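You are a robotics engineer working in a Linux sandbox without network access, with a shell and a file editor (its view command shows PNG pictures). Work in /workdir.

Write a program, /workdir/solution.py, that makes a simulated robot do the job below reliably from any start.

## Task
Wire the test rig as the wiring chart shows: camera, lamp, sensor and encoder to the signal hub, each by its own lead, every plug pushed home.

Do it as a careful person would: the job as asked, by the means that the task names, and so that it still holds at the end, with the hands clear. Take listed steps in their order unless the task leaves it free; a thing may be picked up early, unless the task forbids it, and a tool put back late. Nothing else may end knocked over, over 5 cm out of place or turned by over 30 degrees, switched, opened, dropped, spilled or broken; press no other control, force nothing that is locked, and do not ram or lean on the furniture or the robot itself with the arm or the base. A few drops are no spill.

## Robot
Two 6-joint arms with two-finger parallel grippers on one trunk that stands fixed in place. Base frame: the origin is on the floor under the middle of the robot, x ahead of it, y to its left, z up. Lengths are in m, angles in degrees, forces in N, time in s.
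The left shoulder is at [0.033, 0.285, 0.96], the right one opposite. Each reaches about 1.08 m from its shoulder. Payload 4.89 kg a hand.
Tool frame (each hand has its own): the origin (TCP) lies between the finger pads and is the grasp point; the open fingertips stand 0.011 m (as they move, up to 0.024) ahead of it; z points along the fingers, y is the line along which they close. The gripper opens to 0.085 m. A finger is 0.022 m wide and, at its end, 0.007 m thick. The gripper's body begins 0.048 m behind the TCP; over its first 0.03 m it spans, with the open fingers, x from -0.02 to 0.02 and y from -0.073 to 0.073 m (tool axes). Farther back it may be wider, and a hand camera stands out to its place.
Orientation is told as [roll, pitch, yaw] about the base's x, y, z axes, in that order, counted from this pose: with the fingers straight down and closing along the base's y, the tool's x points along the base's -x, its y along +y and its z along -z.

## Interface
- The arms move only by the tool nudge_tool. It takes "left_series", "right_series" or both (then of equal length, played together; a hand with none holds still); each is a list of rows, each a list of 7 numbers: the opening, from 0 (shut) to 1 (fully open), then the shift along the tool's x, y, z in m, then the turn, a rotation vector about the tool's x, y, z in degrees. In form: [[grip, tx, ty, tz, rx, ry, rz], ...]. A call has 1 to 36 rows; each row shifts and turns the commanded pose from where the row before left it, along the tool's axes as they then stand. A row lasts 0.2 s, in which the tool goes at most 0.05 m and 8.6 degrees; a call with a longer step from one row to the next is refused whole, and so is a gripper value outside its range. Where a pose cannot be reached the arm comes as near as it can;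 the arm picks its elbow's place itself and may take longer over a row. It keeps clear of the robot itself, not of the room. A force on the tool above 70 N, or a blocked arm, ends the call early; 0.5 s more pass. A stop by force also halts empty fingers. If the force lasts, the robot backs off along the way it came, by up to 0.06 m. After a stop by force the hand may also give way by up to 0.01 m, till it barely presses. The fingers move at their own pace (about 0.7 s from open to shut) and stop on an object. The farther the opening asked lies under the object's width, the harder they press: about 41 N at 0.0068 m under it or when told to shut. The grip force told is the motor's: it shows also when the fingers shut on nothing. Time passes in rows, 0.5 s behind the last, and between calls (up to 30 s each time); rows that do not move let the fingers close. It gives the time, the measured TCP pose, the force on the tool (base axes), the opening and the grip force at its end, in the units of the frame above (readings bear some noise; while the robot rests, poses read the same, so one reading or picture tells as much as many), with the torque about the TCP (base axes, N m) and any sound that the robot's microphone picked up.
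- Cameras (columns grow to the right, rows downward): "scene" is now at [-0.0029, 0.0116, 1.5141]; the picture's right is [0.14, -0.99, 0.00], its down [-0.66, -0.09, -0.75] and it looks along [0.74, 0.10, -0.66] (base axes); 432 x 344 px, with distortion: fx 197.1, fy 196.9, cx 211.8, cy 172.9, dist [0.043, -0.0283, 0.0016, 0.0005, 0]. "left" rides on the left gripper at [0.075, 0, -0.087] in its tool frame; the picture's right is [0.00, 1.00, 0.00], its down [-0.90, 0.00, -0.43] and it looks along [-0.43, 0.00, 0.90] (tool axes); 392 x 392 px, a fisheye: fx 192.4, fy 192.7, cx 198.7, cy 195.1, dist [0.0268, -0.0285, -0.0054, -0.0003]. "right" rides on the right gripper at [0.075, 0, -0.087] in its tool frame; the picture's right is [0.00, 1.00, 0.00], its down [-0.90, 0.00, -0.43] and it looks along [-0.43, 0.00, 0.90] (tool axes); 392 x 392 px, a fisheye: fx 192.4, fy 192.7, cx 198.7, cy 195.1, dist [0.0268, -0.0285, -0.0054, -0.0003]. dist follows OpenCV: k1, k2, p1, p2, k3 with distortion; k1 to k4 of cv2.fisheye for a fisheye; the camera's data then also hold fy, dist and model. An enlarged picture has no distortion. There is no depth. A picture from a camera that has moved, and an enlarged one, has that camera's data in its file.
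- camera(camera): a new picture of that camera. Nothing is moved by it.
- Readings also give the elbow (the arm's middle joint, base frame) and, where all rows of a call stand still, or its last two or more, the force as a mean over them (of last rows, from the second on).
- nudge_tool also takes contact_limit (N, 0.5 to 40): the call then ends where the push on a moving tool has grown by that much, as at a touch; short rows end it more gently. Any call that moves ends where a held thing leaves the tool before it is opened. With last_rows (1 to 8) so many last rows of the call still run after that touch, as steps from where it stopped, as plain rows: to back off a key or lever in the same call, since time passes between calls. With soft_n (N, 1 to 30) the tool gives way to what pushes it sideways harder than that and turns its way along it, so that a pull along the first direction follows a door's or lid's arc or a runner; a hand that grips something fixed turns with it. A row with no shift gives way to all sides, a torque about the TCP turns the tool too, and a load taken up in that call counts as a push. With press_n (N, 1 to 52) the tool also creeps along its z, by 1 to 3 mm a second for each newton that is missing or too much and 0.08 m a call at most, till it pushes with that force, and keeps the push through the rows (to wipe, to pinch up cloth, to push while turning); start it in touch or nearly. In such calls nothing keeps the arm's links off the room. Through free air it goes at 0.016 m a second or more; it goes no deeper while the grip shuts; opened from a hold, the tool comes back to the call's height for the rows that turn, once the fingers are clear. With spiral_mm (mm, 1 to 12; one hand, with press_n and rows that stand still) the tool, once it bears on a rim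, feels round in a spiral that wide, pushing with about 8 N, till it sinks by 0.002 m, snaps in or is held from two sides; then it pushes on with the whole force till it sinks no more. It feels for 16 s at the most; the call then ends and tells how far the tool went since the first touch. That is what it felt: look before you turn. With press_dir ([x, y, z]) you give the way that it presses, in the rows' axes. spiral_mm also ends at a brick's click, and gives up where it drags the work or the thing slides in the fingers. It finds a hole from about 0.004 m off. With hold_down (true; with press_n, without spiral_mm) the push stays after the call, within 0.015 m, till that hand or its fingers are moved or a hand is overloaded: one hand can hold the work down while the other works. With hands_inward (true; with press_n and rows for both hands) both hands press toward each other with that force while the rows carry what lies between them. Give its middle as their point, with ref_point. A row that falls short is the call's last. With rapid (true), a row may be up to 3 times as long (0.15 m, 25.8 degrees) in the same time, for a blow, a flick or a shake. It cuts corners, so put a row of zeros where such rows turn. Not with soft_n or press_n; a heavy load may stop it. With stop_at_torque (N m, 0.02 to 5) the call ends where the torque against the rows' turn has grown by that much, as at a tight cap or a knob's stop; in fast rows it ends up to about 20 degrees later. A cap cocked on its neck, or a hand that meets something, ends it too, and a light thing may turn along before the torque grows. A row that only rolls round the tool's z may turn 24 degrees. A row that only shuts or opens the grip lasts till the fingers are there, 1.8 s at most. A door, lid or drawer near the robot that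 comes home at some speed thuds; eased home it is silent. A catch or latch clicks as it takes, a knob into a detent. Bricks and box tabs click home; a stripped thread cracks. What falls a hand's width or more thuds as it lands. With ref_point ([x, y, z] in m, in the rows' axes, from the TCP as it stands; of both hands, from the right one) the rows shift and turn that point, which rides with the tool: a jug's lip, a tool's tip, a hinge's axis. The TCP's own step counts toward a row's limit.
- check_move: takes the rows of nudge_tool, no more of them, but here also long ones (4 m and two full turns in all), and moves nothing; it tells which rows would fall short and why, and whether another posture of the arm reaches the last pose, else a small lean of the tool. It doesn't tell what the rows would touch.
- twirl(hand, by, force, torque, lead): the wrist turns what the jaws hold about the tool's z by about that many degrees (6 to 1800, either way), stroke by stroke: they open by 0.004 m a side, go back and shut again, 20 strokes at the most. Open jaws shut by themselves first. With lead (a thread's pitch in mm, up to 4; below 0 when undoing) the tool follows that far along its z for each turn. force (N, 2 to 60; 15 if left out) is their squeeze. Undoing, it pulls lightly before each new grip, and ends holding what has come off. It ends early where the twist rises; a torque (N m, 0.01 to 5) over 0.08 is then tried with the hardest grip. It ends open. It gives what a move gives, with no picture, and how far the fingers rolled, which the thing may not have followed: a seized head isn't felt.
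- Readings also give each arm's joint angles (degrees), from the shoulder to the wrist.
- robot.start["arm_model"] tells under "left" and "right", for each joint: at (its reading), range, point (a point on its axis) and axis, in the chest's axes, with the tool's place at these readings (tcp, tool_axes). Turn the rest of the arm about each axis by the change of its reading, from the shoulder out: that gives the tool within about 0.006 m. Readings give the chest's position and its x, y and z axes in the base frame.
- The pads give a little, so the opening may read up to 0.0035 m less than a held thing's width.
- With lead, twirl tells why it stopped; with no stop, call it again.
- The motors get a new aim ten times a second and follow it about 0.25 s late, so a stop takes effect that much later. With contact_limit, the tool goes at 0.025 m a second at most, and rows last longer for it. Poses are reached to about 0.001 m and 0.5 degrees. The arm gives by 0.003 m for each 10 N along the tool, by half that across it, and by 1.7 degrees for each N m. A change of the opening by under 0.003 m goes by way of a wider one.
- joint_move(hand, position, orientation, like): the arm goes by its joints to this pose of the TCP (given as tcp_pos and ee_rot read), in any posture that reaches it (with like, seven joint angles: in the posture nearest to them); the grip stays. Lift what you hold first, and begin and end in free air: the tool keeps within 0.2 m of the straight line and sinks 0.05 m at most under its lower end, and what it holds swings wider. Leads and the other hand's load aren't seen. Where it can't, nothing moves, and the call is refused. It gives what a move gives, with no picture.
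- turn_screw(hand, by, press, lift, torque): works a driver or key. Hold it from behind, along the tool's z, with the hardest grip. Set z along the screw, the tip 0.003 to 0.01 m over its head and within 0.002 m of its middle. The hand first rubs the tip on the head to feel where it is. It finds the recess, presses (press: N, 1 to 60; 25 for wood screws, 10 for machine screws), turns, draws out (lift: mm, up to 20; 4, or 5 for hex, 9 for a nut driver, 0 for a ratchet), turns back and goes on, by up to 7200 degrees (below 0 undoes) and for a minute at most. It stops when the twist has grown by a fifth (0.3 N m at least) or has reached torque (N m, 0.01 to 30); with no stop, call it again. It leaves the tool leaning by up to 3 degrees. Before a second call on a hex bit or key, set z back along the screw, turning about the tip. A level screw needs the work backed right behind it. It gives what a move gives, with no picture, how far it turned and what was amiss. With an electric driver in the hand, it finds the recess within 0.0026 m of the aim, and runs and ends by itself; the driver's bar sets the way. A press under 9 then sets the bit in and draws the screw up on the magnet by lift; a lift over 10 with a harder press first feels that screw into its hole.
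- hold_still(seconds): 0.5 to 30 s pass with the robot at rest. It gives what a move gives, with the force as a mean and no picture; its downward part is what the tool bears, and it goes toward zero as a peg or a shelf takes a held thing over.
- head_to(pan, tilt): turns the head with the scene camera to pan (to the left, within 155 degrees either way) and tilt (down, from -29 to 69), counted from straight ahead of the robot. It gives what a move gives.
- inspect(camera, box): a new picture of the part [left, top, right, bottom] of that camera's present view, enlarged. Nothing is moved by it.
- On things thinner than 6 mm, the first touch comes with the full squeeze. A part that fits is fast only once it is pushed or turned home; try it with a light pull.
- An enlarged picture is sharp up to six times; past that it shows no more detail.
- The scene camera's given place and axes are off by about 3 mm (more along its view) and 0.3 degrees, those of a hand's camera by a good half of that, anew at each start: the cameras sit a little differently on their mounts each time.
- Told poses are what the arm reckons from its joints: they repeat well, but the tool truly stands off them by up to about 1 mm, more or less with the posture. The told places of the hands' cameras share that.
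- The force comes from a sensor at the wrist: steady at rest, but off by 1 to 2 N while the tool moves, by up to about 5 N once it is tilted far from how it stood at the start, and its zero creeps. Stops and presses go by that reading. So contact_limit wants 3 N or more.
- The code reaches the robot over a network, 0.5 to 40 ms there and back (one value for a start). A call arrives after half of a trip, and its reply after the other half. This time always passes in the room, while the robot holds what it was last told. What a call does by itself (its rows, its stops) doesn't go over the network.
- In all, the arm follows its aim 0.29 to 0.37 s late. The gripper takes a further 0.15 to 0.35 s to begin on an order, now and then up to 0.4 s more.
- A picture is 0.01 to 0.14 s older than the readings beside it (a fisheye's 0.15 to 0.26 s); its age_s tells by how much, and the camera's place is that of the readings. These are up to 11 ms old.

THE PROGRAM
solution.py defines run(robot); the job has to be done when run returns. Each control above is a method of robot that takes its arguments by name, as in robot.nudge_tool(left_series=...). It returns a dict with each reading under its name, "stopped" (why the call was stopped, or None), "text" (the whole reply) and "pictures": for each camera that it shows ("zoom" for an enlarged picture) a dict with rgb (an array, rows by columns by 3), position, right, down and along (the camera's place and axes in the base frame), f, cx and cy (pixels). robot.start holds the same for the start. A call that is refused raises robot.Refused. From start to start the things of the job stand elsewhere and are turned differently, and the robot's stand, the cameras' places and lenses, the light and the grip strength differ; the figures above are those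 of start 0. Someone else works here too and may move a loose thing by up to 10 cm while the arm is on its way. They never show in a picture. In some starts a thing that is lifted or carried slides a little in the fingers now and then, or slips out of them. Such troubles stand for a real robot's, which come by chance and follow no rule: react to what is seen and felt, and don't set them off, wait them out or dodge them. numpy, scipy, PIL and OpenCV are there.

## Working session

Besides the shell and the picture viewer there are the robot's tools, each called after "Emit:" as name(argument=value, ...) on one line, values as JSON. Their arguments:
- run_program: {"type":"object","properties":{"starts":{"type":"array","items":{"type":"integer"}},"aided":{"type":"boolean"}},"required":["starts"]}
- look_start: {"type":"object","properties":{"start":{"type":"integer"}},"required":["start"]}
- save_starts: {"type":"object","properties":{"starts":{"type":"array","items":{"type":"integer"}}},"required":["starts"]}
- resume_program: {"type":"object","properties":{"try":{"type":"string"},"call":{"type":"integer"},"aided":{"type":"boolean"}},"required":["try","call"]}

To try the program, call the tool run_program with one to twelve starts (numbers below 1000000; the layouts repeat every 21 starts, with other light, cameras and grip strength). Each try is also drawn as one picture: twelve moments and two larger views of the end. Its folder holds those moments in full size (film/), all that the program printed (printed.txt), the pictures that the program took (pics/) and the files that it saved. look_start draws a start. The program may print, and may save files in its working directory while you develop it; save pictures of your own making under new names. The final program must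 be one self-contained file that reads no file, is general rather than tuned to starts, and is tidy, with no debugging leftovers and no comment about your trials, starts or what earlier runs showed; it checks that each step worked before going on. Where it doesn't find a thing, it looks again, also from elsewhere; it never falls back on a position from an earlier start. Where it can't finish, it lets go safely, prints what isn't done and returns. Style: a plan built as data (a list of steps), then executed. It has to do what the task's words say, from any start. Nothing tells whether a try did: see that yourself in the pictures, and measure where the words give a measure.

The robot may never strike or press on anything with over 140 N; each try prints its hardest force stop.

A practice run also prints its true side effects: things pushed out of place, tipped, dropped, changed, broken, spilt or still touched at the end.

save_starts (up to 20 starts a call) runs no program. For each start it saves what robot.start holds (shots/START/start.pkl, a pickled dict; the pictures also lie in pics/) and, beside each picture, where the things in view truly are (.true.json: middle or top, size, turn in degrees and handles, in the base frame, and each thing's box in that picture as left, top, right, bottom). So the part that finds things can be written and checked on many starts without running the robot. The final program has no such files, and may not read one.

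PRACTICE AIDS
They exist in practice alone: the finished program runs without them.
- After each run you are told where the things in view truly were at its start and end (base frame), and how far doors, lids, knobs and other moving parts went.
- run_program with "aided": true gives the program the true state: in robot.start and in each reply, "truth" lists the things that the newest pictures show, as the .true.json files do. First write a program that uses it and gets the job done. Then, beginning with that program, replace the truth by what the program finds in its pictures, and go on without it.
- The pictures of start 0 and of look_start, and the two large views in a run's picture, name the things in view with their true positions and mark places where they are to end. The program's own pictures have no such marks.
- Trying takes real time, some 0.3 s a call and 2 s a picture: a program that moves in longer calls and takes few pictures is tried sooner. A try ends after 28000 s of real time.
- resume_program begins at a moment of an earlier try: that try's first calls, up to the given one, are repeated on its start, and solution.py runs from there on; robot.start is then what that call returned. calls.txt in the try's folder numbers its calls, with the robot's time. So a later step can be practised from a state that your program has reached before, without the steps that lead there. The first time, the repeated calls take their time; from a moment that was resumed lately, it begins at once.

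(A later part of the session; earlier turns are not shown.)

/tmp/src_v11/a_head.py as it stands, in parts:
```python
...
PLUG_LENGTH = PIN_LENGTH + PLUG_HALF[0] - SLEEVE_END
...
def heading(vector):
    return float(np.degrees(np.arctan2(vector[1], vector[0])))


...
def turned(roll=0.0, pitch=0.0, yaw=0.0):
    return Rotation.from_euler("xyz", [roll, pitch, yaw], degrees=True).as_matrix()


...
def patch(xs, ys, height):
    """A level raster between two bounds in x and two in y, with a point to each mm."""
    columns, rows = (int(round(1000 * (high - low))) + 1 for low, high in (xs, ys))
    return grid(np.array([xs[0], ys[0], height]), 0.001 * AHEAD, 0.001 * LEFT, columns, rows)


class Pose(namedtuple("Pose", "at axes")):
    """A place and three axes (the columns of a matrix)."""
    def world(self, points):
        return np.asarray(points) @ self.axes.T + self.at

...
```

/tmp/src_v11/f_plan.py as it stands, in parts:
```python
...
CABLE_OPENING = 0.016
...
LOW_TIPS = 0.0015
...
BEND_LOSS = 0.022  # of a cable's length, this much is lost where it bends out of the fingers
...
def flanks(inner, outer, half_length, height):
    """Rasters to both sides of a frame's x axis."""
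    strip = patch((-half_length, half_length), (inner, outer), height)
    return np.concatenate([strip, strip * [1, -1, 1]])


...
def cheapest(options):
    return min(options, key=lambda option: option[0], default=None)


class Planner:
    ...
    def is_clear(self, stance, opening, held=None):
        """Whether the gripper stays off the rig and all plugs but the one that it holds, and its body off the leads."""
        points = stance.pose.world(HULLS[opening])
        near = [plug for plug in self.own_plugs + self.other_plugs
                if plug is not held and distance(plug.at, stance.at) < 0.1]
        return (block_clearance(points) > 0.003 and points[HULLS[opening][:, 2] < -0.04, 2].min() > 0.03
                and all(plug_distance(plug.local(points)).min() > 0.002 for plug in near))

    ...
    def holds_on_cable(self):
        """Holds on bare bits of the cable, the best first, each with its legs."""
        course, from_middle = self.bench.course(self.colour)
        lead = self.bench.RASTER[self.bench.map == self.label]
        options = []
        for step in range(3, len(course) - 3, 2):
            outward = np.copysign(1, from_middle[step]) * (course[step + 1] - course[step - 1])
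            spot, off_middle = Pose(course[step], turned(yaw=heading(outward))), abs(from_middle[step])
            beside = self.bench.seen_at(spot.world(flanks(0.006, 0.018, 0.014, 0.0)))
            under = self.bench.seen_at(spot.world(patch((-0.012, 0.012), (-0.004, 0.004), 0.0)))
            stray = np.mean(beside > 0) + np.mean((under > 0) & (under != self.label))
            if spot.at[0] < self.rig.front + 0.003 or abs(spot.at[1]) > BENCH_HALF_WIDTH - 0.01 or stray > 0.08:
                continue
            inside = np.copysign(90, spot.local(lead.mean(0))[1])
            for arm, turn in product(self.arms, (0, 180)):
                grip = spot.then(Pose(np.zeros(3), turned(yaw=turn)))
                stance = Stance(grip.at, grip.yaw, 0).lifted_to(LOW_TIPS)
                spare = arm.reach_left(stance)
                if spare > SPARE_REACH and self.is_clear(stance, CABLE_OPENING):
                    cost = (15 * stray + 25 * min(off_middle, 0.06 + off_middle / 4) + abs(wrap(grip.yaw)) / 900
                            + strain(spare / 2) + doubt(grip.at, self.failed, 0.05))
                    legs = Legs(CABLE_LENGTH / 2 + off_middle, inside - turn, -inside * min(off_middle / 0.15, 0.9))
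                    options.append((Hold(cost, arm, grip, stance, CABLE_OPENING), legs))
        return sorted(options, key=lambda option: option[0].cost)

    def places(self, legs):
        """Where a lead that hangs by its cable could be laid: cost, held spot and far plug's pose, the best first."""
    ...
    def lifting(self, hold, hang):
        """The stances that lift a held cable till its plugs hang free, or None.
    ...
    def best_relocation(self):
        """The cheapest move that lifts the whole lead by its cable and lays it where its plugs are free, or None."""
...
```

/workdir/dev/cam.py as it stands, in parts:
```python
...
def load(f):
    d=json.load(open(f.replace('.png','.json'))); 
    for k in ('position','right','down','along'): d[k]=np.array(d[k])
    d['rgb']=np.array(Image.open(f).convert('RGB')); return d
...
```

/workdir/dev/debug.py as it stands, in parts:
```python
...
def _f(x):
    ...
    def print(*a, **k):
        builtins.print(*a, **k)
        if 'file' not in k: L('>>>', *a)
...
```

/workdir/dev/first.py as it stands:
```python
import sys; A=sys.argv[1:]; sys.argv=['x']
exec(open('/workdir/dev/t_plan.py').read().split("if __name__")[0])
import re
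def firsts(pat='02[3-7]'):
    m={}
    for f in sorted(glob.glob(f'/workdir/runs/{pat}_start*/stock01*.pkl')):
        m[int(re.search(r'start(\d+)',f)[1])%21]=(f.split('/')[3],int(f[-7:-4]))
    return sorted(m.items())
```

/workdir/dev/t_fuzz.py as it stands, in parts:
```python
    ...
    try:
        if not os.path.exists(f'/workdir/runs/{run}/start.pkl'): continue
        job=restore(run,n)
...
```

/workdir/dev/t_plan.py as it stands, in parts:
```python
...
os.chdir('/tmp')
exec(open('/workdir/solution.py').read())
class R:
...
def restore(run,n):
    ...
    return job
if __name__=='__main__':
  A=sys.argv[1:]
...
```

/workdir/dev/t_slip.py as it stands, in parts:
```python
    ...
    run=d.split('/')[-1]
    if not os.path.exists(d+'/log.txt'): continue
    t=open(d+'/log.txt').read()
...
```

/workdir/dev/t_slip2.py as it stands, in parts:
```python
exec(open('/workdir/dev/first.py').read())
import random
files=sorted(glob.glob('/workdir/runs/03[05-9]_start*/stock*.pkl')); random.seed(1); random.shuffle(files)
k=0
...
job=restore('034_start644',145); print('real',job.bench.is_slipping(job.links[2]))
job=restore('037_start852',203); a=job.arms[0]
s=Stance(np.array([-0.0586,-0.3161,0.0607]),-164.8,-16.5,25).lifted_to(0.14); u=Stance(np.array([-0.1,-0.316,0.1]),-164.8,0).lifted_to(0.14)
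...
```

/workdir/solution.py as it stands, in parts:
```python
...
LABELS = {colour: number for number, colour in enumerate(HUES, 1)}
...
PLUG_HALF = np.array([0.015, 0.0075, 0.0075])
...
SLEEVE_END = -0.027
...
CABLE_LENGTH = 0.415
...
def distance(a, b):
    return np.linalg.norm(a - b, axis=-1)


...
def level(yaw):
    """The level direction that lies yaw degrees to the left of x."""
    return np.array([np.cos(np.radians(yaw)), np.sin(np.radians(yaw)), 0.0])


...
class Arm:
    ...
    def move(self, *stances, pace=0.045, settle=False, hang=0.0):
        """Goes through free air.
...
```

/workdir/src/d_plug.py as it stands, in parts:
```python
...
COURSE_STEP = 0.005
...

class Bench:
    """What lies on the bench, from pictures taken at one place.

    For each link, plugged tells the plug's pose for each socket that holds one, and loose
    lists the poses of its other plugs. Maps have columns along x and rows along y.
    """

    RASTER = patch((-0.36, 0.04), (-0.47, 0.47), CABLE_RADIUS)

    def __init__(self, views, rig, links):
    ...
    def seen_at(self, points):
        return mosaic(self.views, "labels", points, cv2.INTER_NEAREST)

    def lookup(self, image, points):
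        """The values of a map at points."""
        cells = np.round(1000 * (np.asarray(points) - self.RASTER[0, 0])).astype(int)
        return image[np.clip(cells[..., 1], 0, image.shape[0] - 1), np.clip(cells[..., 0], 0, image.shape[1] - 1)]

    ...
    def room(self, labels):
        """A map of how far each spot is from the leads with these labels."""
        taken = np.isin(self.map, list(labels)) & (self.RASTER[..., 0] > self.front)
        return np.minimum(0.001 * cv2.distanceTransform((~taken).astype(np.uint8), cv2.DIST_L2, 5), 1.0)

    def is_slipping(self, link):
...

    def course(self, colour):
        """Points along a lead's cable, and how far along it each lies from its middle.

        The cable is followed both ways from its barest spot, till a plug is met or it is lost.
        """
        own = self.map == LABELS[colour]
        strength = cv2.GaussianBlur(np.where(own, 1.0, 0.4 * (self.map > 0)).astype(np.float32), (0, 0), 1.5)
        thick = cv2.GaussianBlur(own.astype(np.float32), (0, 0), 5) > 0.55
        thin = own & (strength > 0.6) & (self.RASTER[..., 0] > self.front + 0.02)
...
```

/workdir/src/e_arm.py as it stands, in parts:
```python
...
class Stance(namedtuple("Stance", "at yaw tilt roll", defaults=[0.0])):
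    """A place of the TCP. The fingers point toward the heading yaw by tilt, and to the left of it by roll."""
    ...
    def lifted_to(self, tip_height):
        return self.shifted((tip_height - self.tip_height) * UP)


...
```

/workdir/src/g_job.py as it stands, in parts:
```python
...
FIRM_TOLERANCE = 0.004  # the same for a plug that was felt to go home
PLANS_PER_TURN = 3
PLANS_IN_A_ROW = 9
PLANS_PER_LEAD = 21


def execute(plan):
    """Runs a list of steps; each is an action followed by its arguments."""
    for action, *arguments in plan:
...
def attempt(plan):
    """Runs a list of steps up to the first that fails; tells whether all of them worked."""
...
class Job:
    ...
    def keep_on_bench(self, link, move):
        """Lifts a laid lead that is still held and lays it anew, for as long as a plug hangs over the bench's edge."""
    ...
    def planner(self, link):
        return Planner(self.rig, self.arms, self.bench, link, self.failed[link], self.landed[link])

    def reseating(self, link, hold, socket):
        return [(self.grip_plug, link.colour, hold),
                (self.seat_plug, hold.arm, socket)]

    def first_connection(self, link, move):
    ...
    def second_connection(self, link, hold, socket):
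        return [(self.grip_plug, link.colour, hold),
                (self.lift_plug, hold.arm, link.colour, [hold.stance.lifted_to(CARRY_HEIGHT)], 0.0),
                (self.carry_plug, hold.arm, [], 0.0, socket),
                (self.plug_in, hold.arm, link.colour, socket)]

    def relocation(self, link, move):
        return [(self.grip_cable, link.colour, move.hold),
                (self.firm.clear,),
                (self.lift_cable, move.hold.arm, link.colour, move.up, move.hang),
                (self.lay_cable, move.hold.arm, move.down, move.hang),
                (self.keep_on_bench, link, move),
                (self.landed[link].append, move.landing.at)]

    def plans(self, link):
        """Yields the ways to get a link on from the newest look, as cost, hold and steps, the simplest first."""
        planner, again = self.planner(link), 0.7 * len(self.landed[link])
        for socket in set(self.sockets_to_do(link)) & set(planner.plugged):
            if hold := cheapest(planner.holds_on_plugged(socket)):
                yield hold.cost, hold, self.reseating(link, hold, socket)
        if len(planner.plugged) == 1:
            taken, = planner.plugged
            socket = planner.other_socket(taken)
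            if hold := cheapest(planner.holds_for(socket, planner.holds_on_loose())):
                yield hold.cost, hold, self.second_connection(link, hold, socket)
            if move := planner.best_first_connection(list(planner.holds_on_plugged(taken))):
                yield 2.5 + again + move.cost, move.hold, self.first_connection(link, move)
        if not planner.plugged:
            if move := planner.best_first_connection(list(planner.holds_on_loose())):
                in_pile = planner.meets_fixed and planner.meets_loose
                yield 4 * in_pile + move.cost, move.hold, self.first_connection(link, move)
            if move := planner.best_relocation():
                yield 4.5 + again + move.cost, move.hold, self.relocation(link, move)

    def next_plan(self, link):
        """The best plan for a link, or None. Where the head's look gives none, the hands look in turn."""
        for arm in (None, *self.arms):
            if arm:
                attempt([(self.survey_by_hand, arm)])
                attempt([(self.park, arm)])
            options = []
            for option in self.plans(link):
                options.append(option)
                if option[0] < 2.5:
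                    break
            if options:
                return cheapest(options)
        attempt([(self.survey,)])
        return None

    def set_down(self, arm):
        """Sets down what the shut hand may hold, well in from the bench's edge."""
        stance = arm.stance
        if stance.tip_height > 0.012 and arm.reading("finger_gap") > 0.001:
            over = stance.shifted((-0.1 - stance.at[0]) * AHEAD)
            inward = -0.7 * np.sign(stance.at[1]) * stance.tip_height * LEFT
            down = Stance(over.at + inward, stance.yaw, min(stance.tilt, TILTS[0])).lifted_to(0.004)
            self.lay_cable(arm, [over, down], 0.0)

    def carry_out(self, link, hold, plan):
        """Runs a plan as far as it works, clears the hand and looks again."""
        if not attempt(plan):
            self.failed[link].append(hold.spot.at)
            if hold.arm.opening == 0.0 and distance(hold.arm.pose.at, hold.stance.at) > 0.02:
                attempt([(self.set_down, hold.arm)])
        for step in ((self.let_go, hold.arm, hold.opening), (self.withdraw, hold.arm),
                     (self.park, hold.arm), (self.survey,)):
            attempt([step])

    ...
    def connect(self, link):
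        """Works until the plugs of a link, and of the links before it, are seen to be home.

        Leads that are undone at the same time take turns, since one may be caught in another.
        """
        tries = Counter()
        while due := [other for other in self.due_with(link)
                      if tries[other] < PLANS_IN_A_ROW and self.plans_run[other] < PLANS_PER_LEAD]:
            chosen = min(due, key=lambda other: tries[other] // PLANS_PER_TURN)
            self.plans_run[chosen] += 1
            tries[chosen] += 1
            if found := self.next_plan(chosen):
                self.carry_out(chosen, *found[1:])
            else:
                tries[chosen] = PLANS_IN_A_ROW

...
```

View /tmp/m.png

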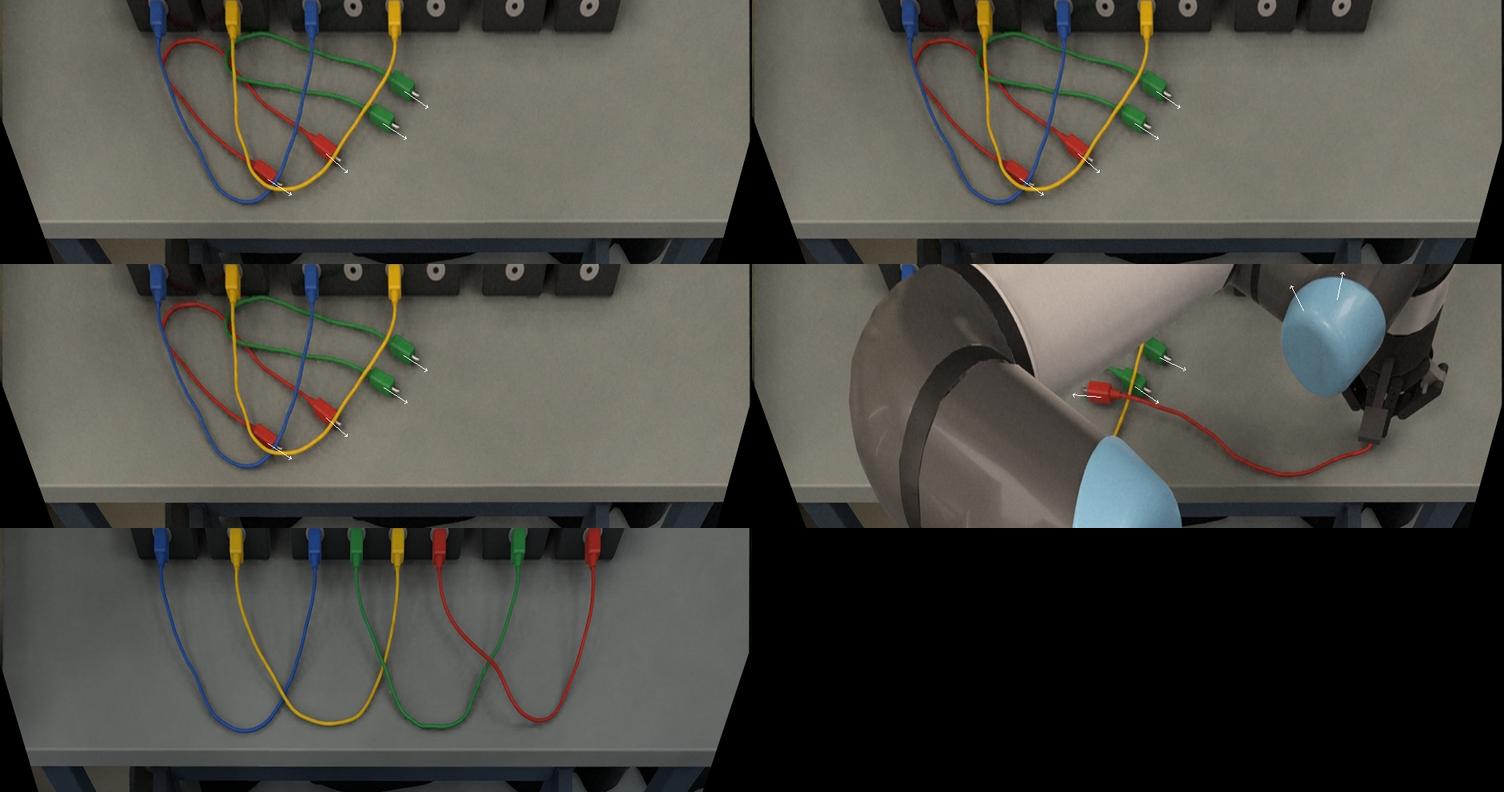

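```bash
cd /workdir && cat > /tmp/t.py <<'E'
exec(open('/workdir/dev/first.py').read())
for run,n in (('038_start894',106),('037_start852',106),('038_start899',106)):
    job=restore(run,n); l=job.links[2]; P=job.planner(l); b=job.bench
    course,fm=b.course('green')
    print(run,len(course))
    for step in range(3,len(course)-3,2):
        outward=np.copysign(1,fm[step])*(course[step+1]-course[step-1])
        spot=Pose(course[step],turned(yaw=heading(outward)))
        beside=b.seen_at(spot.world(flanks(0.006,0.018,0.014,0.0)))
        under=b.seen_at(spot.world(patch((-0.012,0.012),(-0.004,0.004),0.0)))
        stray=np.mean(beside>0)+np.mean((under>0)&(under!=P.label))
        st=Stance(spot.at,spot.yaw,0).lifted_to(LOW_TIPS)
        if run.endswith('894'): print(f'({spot.at[0]*1000:.0f},{spot.at[1]*1000:.0f}|{spot.yaw:.0f}) m{fm[step]*1000:.0f} s{stray:.2f}',int(P.is_clear(st,CABLE_OPENING)),int(P.is_clear(st._replace(yaw=st.yaw+180),CABLE_OPENING)),end='; ')
    H=P.holds_on_cable()
    print(len(H),[(_f(h),round(lg.longer,3)) for h,lg in H[:3]])
    for h,lg in H[:4]:
        hang=lg.longer+PLUG_LENGTH-BEND_LOSS
        print('  lift',P.lifting(h,hang) is not None,len(P.places(lg)))
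E
python3 /tmp/t.py
```

```text
038_start894 36
(-51,-9|-120) m-72 s0.45 0 0; (-46,-1|-116) m-62 s0.13 0 0; (-43,9|-110) m-52 s0.00 0 0; (-40,18|-108) m-42 s0.00 0 0; (-36,28|-114) m-32 s0.01 0 0; (-34,37|-92) m-22 s0.01 0 0; (-33,47|-98) m-12 s0.00 0 0; (-31,57|-106) m-2 s0.00 0 0; (-28,66|68) m8 s0.10 0 0; (-24,75|72) m18 s0.41 0 0; (-21,85|74) m28 s0.41 0 0; (-18,94|68) m38 s0.13 0 0; (-14,104|68) m48 s0.01 0 0; (-11,113|68) m58 s0.00 0 0; (-7,122|70) m68 s0.00 0 0; 0 []
037_start852 87
24 [('Hold(c=2.21 left P([-66.4, 124.5, 2.0],[0.0, 0.0, 80.0]) t=0)', np.float64(0.308)), ('Hold(c=2.24 left P([-66.4, 124.5, 2.0],[0.0, 0.0, -100.0]) t=0)', np.float64(0.308)), ('Hold(c=2.28 left P([-68.1, 114.7, 2.0],[0.0, 0.0, 80.0]) t=0)', np.float64(0.318))]
  lift True 127
  lift True 127
  lift True 92
  lift True 92
038_start899 84
6 [('Hold(c=2.35 left P([-92.1, 213.3, 2.0],[0.0, 0.0, 88.0]) t=0)', np.float64(0.315)), ('Hold(c=2.35 left P([-92.1, 213.3, 2.0],[0.0, 0.0, -92.0]) t=0)', np.float64(0.315)), ('Hold(c=2.67 left P([-92.8, 203.4, 2.0],[0.0, 0.0, 88.0]) t=0)', np.float64(0.325))]
  lift True 92
  lift True 92
  lift True 120
  lift True 120
```

```bash
cd /workdir && rm -rf /tmp/src_v12 && cp -r src /tmp/src_v12 && cp solution.py /tmp/sol_v12.py && python3 - <<'E'
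def sub(p, old, new):
    s=open(p).read()
    assert s.count(old)==1, (p, old, s.count(old))
    open(p,'w').write(s.replace(old,new))
p='src/d_plug.py'; s=open(p).read()
s=s[:s.index('    def course(self, colour):')]+'''    def follow(self, seed, strength, to_plug):
        """Points along a cable, both ways from a spot, till it is lost in a map of its strength or meets a plug."""
        def scores(point, yaws):
            ways = np.array([level(yaw) for yaw in yaws])
            return self.lookup(strength, point + ways[:, None] * np.arange(0.002, 0.015, 0.001)[:, None]).mean(1)

        def onward(yaw):
            points, turns = [seed], np.arange(-40, 41, 4)
            while len(points) < CABLE_LENGTH / COURSE_STEP and self.lookup(to_plug, points[-1]) > 0:
                ahead = scores(points[-1], yaw + turns) - 0.002 * np.abs(turns)
                if ahead.max() < 0.2:
                    break
                yaw += turns[np.argmax(ahead)]
                points.append(points[-1] + COURSE_STEP * level(yaw))
            return points

        yaws = np.arange(0, 180, 5)
        yaw = yaws[np.argmax(scores(seed, yaws) + scores(seed, yaws + 180))]
        return np.array(onward(yaw + 180)[:0:-1] + onward(yaw))

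    def cable_spots(self, colour):
        """Yields poses along a lead's cable, x toward the nearer end, each with how far it lies from the middle.

        Stretches are followed from the barest spots. What is not seen of the cable is shared
        out between a stretch's ends by how far they lie from a plug.
        """
        own = self.map == LABELS[colour]
        strength = cv2.GaussianBlur(np.where(own, 1.0, 0.4 * (self.map > 0)).astype(np.float32), (0, 0), 1.5)
        to_plug = distance_map(cv2.GaussianBlur(own.astype(np.float32), (0, 0), 5) > 0.55)
        seeds = self.RASTER[own & (strength > 0.6) & (to_plug > 0.025) & (self.RASTER[..., 0] > self.front + 0.02)]
        room = self.room(set(LABELS.values()) - {LABELS[colour]})
        for _ in range(3):
            if not len(seeds):
                return
            points = self.follow(seeds[np.argmax(self.lookup(room, seeds))], strength, to_plug)
            seeds = seeds[distance(seeds[:, None], points).min(1) > 0.008]
            along = COURSE_STEP * (np.arange(len(points)) - (len(points) - 1) / 2)
            unseen = CABLE_LENGTH / 2 - SLEEVE_END - PLUG_HALF[0] - along[-1]
            first, last = self.lookup(to_plug, points[[0, -1]])
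            along += unseen * (first - last) / (first + last + 1e-9)
            for step in range(3, len(points) - 3, 2):
                outward = np.copysign(1, along[step]) * (points[step + 1] - points[step - 1])
                yield Pose(points[step], turned(yaw=heading(outward))), abs(along[step])


'''
open(p,'w').write(s)
sub(p,'''        taken = np.isin(self.map, list(labels)) & (self.RASTER[..., 0] > self.front)
        return np.minimum(0.001 * cv2.distanceTransform((~taken).astype(np.uint8), cv2.DIST_L2, 5), 1.0)
''','''        return distance_map(np.isin(self.map, list(labels)) & (self.RASTER[..., 0] > self.front))
''')
sub(p,'''class Bench:
''','''def distance_map(marked):
    """How far each spot of a map is from the nearest marked one, up to 1 m."""
    return np.minimum(0.001 * cv2.distanceTransform((~marked).astype(np.uint8), cv2.DIST_L2, 5), 1.0)


class Bench:
''')
sub('src/f_plan.py','''        course, from_middle = self.bench.course(self.colour)
        lead = self.bench.RASTER[self.bench.map == self.label]
        options = []
        for step in range(3, len(course) - 3, 2):
            outward = np.copysign(1, from_middle[step]) * (course[step + 1] - course[step - 1])
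            spot, off_middle = Pose(course[step], turned(yaw=heading(outward))), abs(from_middle[step])
''','''        lead = self.bench.RASTER[self.bench.map == self.label]
        options = []
        for spot, off_middle in self.bench.cable_spots(self.colour):
''')
p='src/g_job.py'; s=open(p).read()
old=s[s.index('    def next_plan(self, link):'):s.index('    def set_down(self, arm):')]
sub(p,old,'''    def next_plan(self, link):
        """The best plan for a link, or None. Where the head's look gives no likely one, the hands look in turn."""
        options = []
        for arm in (None, *self.arms):
            if arm:
                attempt([(self.survey_by_hand, arm)])
                attempt([(self.park, arm)])
            for option in self.plans(link):
                options.append(option)
                if option.cost < GOOD_COST:
                    break
            if any(option.cost < LIKELY_COST for option in options):
                return cheapest(options)
        attempt([(self.survey,)])
        return cheapest(options)

''')
sub(p,'''PLANS_PER_TURN = 3
''','''GOOD_COST = 2.5  # a plan that costs less is taken without weighing others
LIKELY_COST = 12.0  # a plan that costs more has mostly failed before
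PLANS_PER_TURN = 3
''')
sub(p,'''PLANS_PER_LEAD = 21
''','''PLANS_PER_LEAD = 21

# A list of steps that begins by taking hold of a lead.
Plan = namedtuple("Plan", "cost hold steps")
''')
sub(p,'yield hold.cost, hold, self.reseating(link, hold, socket)','yield Plan(hold.cost, hold, self.reseating(link, hold, socket))')
sub(p,'yield hold.cost, hold, self.second_connection(link, hold, socket)','yield Plan(hold.cost, hold, self.second_connection(link, hold, socket))')
sub(p,'yield 2.5 + again + move.cost, move.hold, self.first_connection(link, move)','yield Plan(2.5 + again + move.cost, move.hold, self.first_connection(link, move))')
sub(p,'yield 4 * in_pile + move.cost, move.hold, self.first_connection(link, move)','yield Plan(4 * in_pile + move.cost, move.hold, self.first_connection(link, move))')
sub(p,'yield 4.5 + again + move.cost, move.hold, self.relocation(link, move)','yield Plan(4.5 + again + move.cost, move.hold, self.relocation(link, move))')
sub(p,'"""Yields the ways to get a link on from the newest look, as cost, hold and steps, the simplest first."""','"""Yields the plans that get a link on from the newest look, the simplest first."""')
sub(p,'''            if found := self.next_plan(chosen):
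                self.carry_out(chosen, *found[1:])
''','''            if plan := self.next_plan(chosen):
                self.carry_out(chosen, plan.hold, plan.steps)
''')
s=open(p).read()
s=s.replace('def carry_out(self, link, hold, plan):','def carry_out(self, link, hold, steps):').replace('        if not attempt(plan):\n            self.failed','        if not attempt(steps):\n            self.failed')
open(p,'w').write(s)
E
./build.sh; cat > dev/t_cmp.py <<'E'
import sys
src=sys.argv[1]; sys.argv=sys.argv[:1]
exec(open('/workdir/dev/t_plan.py').read().split("if __name__")[0].replace('/workdir/solution.py',src))
import re
out={}
for d in sorted(glob.glob('/workdir/runs/03[05-9]_start*')):
    run=d.split('/')[-1]; t=open(d+'/log.txt').read()
    cases=re.findall(r'#(\d+) t=\S+ grip_cable (\w+)',t)+([('106','green')] if run=='038_start894' else [])
    for n,c in cases:
        if not os.path.exists(f'{d}/stock{int(n):03d}.pkl'): continue
        job=restore(run,int(n)); l=[l for l in job.links if l.colour==c][0]
        m=job.planner(l).best_relocation()
        out[run,n,c]=m and (round(float(m.cost),2),m.hold.arm.name,[round(1000*v) for v in m.hold.spot.at[:2]],round(1000*m.hang),[round(1000*v) for v in m.landing.at[:2]])
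pickle.dump(out,open(src+'.pkl','wb'))
E
cp solution.py /tmp/sol_v13.py; (OMP_NUM_THREADS=1 python3 dev/t_cmp.py /tmp/sol_v12.py &) ; OMP_NUM_THREADS=1 python3 dev/t_cmp.py /tmp/sol_v13.py; sleep 5; python3 - <<'E'
import pickle
a=pickle.load(open('/tmp/sol_v12.py.pkl','rb')); b=pickle.load(open('/tmp/sol_v13.py.pkl','rb'))
same=0
for k in a:
    x,y=a[k],b[k]
    if x and y and abs(x[2][0]-y[2][0])+abs(x[2][1]-y[2][1])<25 and abs(x[3]-y[3])<15: same+=1
    else: print(k,x,y)
print(same,len(a))
E
```

```text
1730 solution.py
('030_start642', '188', 'red') (2.34, 'left', [-66, 161], 412, [-157, -30]) (0.59, 'left', [-27, 302], 245, [-109, -330])
('038_start894', '106', 'green') None (0.14, 'left', [-67, 124], 243, [-109, -75])
('038_start896', '203', 'red') (1.33, 'right', [-61, -79], 288, [-109, -225]) (1.02, 'right', [-49, -237], 275, [-109, -360])
62 65
```

```bash
cd /workdir && cat > dev/t_trace.py <<'E'
exec(open('/workdir/dev/first.py').read())
ims=[]
for run,n,c in zip(A[::3],A[1::3],A[2::3]):
    job=restore(run,int(n)); b=job.bench
    pieces=[]; f=Bench.follow
    b.follow=lambda *a: pieces.append(f(b,*a)) or pieces[-1]
    spots=list(b.cable_spots(c))
    img=cv2.resize(cv2.imread(f'/workdir/runs/{run}/map{int(n):03d}.png'),None,fx=2,fy=2)
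    px=lambda p:(int(2*(940-1000*(p[1]+0.47))),int(2*(400-1000*(p[0]+0.36))))
    for k,P in enumerate(pieces):
        for p in P: cv2.circle(img,(px(p)[0]+3*k,px(p)[1]+3*k),2,[(255,255,255),(255,0,255),(255,255,0)][k],-1)
    for s,m in spots[::3]: cv2.putText(img,f'{1000*m:.0f}',px(s.at),0,0.45,(0,0,0),1)
    ys=[px(p)[0] for P in pieces for p in P]; x0=int(np.clip(np.mean(ys)-400,0,1080))
    ims.append(img[:560,x0:x0+800]); print(run,n,[len(P) for P in pieces])
while len(ims)%2: ims.append(0*ims[0])
cv2.imwrite('/tmp/m.png',np.vstack([np.hstack(ims[i:i+2]) for i in range(0,len(ims),2)]))
E
python3 dev/t_trace.py 038_start894 106 green 030_start642 188 red 038_start896 203 red 038_start896 193 red
```

```text
038_start894 106 [36, 53]
030_start642 188 [89, 84]
038_start896 203 [59, 26]
038_start896 193 [57, 26]
```

View /tmp/m.png

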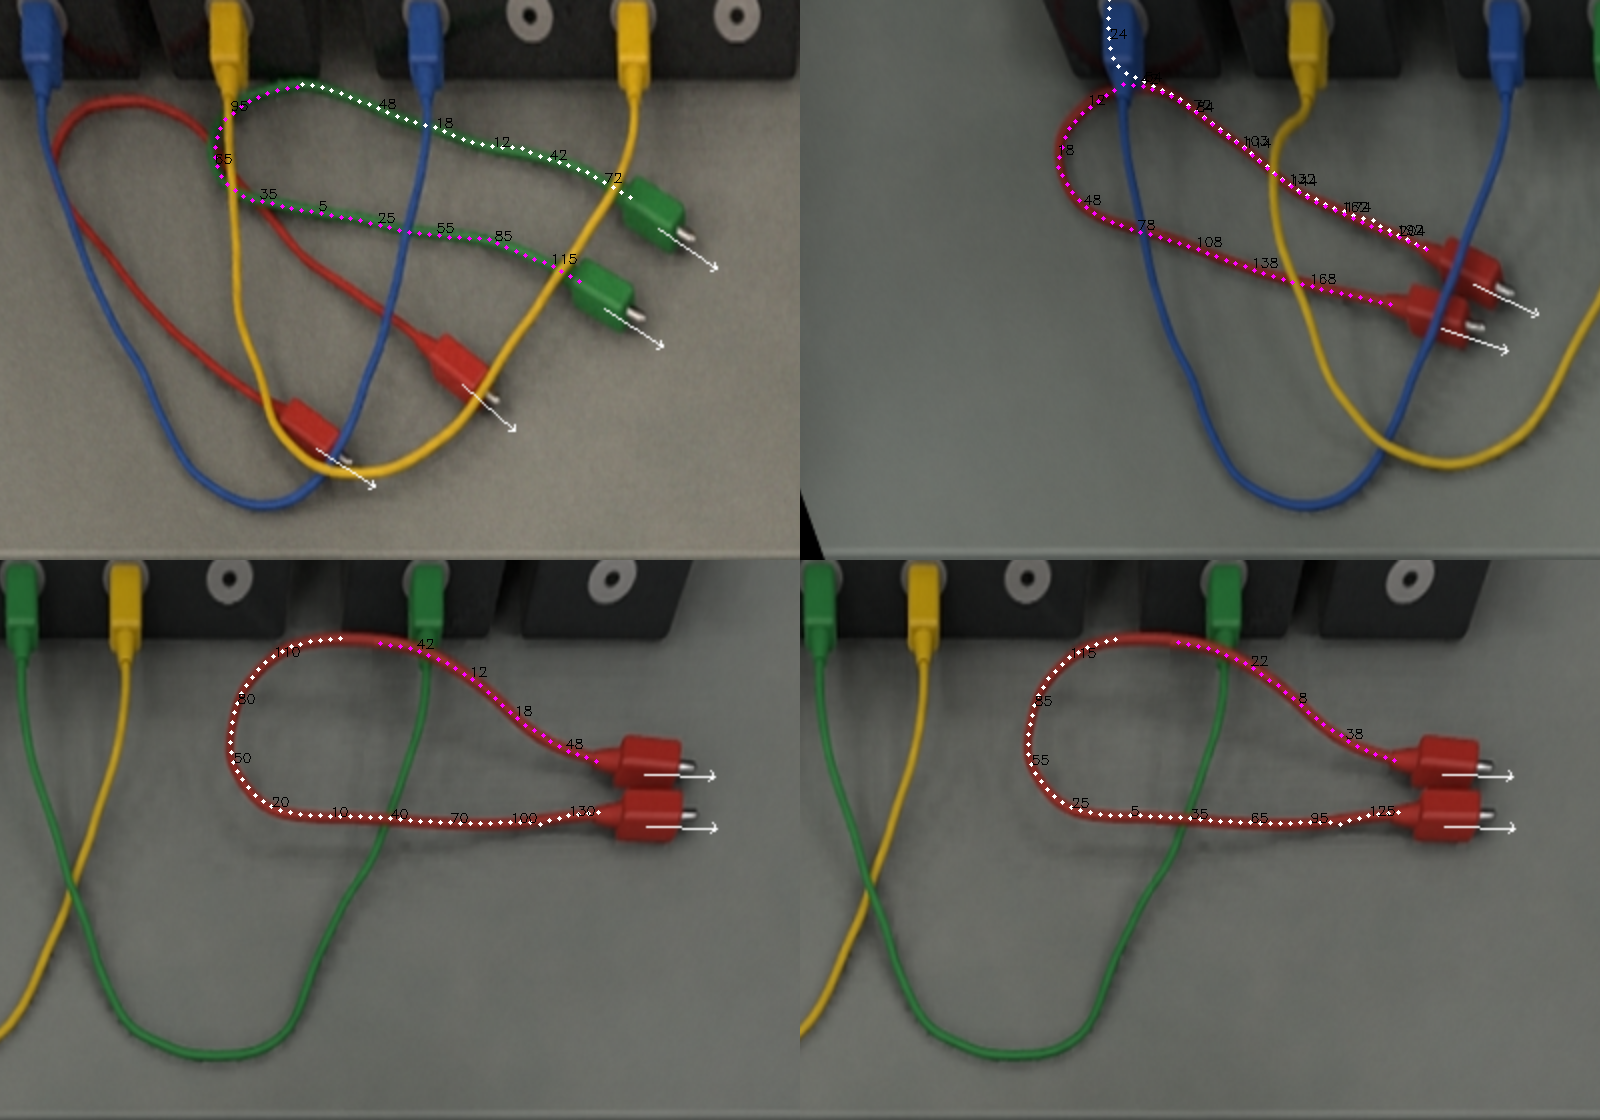

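```bash
cd /workdir && cat > /tmp/t.py <<'E'
exec(open('/workdir/dev/first.py').read())
for run,n,c,y in (('038_start894',106,'green',0.132),('038_start896',203,'red',-0.135)):
    b=restore(run,n).bench; row=int(1000*(y+0.47))
    xs=b.RASTER[row,:,0][b.map[row]==LABELS[c]]; print(run,np.round(1000*xs[xs>-0.03]))
E
python3 /tmp/t.py; python3 - <<'E'
def sub(p, old, new):
    s=open(p).read()
    assert s.count(old)==1, (p, old, s.count(old))
    open(p,'w').write(s.replace(old,new))
sub('/workdir/src/d_plug.py','''        Stretches are followed from the barest spots. What is not seen of the cable is shared
        out between a stretch's ends by how far they lie from a plug.
        """
        own = self.map == LABELS[colour]
''','''        Stretches are followed from the barest spots. What is not seen of the cable is shared out between
        a stretch's ends by how far they lie from a plug. Mirror images in the boxes' faces are left out.
        """
        own = (self.map == LABELS[colour]) & (self.RASTER[..., 0] < 0)
''')
E
./build.sh; python3 dev/t_trace.py 038_start894 106 green 030_start642 188 red 038_start896 203 red 038_start896 193 red; python3 - <<'E'
import cv2
i=cv2.imread('/tmp/m.png'); cv2.imwrite('/tmp/m.png',cv2.resize(i,None,fx=0.7,fy=0.7,interpolation=cv2.INTER_AREA))
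E
```

```text
038_start894 [-6. -5. -4. -3. -2. -1.]
038_start896 [-3. -2. -1.  0.  1.  2.  3.  4.  5.]
1730 solution.py
038_start894 106 [89]
030_start642 188 [84]
038_start896 203 [87]
038_start896 193 [87]
```

View /tmp/m.png

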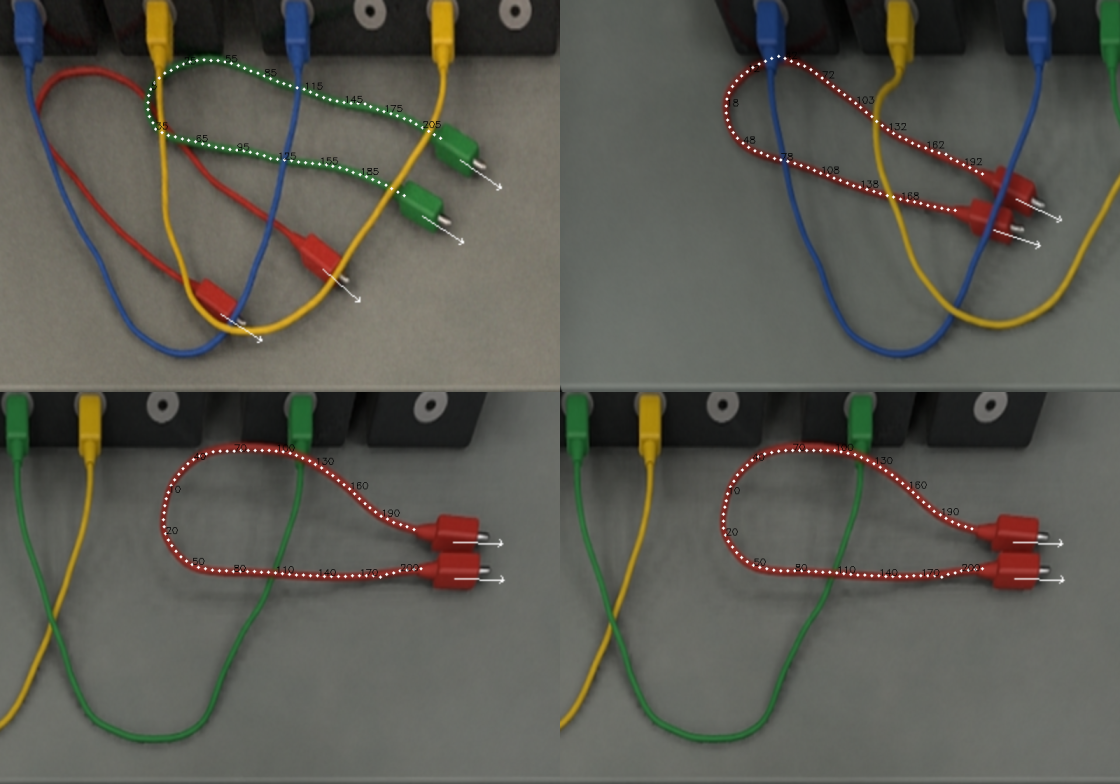

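```bash
cd /workdir && cat > dev/t_trace2.py <<'E'
exec(open('/workdir/dev/first.py').read())
part=int(A[0]); tot=0; bad=[]; norel=[]
for d in sorted(glob.glob('/workdir/runs/03[05-9]_start*'))[part::2]:
    run=d.split('/')[-1]; t=open(d+'/log.txt').read()
    if not os.path.exists(d+'/start.pkl'): continue
    seen=set()
    for m in re.finditer(r'(keep_on_bench[^\n]*\n)?#(\d+) stock[^\n]*\n((?:       \w+ in [^\n]*\n)+)',t):
        if m[1]: continue
        free=re.findall(r'(\w+) in \{\} loose',m[3])
        if not free or (m[3] in seen) or len(free)>2: continue
        seen.add(m[3])
        job=restore(run,int(m[2])); b=job.bench; f=Bench.follow
        c=free[0]; pieces=[]
        b.follow=lambda *a: pieces.append(f(b,*a)) or pieces[-1]
        l=[l for l in job.links if l.colour==c][0]
        mv=job.planner(l).best_relocation(); tot+=1
        L_=[len(p) for p in pieces]
        if len(L_)!=1 or not 78<=L_[0]<=92: bad.append((run[4:].replace('start',run[:3]+'_'),int(m[2]),c,L_))
        if not mv: norel.append((run,int(m[2]),c))
print(tot,'bad',bad,'\nnorel',norel)
E
(OMP_NUM_THREADS=1 python3 dev/t_trace2.py 0 > /tmp/f1.txt 2>&1 &) ; OMP_NUM_THREADS=1 python3 dev/t_trace2.py 1 > /tmp/f2.txt 2>&1; sleep 15; cat /tmp/f1.txt /tmp/f2.txt | cut -c1-2500
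```

```text
136 bad [('030_632', 159, 'red', [89, 86]), ('030_647', 125, 'green', [19, 25]), ('030_647', 139, 'green', [19, 25]), ('035_697', 88, 'green', [102, 14]), ('035_697', 187, 'red', [60, 22]), ('035_703', 127, 'red', [49, 34]), ('035_703', 145, 'red', [49, 34]), ('035_710', 130, 'green', [57]), ('035_710', 140, 'green', [57]), ('035_710', 150, 'green', [57]), ('037_844', 88, 'green', [101, 14]), ('037_844', 106, 'green', [70, 16]), ('037_849', 88, 'green', [77, 88]), ('038_887', 127, 'red', [44, 35]), ('038_887', 145, 'red', [44, 34])] 
norel [('037_start842', 148, 'red'), ('037_start842', 166, 'red')]
186 bad [('030_642', 135, 'green', [48, 13, 26]), ('030_642', 149, 'green', [48, 12, 26]), ('030_642', 170, 'red', [89, 84]), ('030_644', 159, 'green', []), ('030_644', 163, 'green', []), ('030_644', 168, 'green', []), ('030_644', 172, 'green', []), ('030_644', 176, 'green', []), ('030_644', 181, 'green', []), ('030_644', 185, 'green', []), ('030_644', 206, 'green', []), ('030_644', 224, 'green', []), ('030_644', 238, 'green', []), ('030_644', 252, 'green', []), ('030_644', 266, 'green', []), ('030_644', 280, 'green', []), ('030_644', 284, 'green', []), ('030_644', 289, 'green', []), ('030_644', 293, 'green', []), ('030_644', 297, 'green', []), ('030_644', 302, 'green', []), ('030_644', 306, 'green', []), ('030_649', 131, 'red', [98, 90]), ('030_649', 152, 'red', [90, 89, 14]), ('030_649', 170, 'red', [90, 89, 14]), ('030_649', 184, 'red', [90, 89, 14]), ('035_695', 148, 'red', [95]), ('035_705', 201, 'red', [43, 67]), ('037_852', 211, 'red', [56, 13]), ('038_892', 127, 'red', [49, 34]), ('038_892', 145, 'red', [49, 34])] 
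norel [('030_start644', 159, 'green'), ('030_start644', 163, 'green'), ('030_start644', 168, 'green'), ('030_start644', 172, 'green'), ('030_start644', 176, 'green'), ('030_start644', 181, 'green'), ('030_start644', 185, 'green'), ('030_start644', 206, 'green'), ('030_start644', 224, 'green'), ('030_start644', 238, 'green'), ('030_start644', 252, 'green'), ('030_start644', 266, 'green'), ('030_start644', 280, 'green'), ('030_start644', 284, 'green'), ('030_start644', 289, 'green'), ('030_start644', 293, 'green'), ('030_start644', 297, 'green'), ('030_start644', 302, 'green'), ('030_start644', 306, 'green'), ('030_start649', 131, 'red')]
```

```bash
cd /workdir && python3 dev/t_trace.py 037_start842 166 red 030_start649 131 red 030_start647 139 green 035_start697 88 green 030_start642 149 green 035_start705 201 red; python3 - <<'E'
import cv2
i=cv2.imread('/tmp/m.png'); cv2.imwrite('/tmp/m.png',cv2.resize(i,None,fx=0.7,fy=0.7,interpolation=cv2.INTER_AREA))
E
python3 dev/steps.sh 037_start842 | head -10
```

```text
037_start842 166 [89]
030_start649 131 [98, 90]
030_start647 139 [19, 25]
035_start697 88 [102, 14]
030_start642 149 [48, 12, 26]
035_start705 201 [43, 67]
037_start842
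#28 blue plug l (-150,-11|76) c0.00 land(-135,45) plug>0
#49 blue plug l (-177,63|-60) c0.00 plug>2
#67 yellow plug l (-92,-130|100) c0.40 t0 land(-110,-21) plug>1
#88 yellow plug l (-82,-1|-20) c0.00 plug>4
#106 green cable l (-120,324|-8) c0.45 land(-109,-120)
#127 green plug r (-141,-157|92) c0.07 land(-134,-202) plug>3
#148 green plug r (-116,-186|-44) c0.00 plug>6
#166 red plug l (-109,393|132) c1.20 land(-111,-253) plug>5
#187 red plug r (-133,-225|-36) c0.00 plug>7
```

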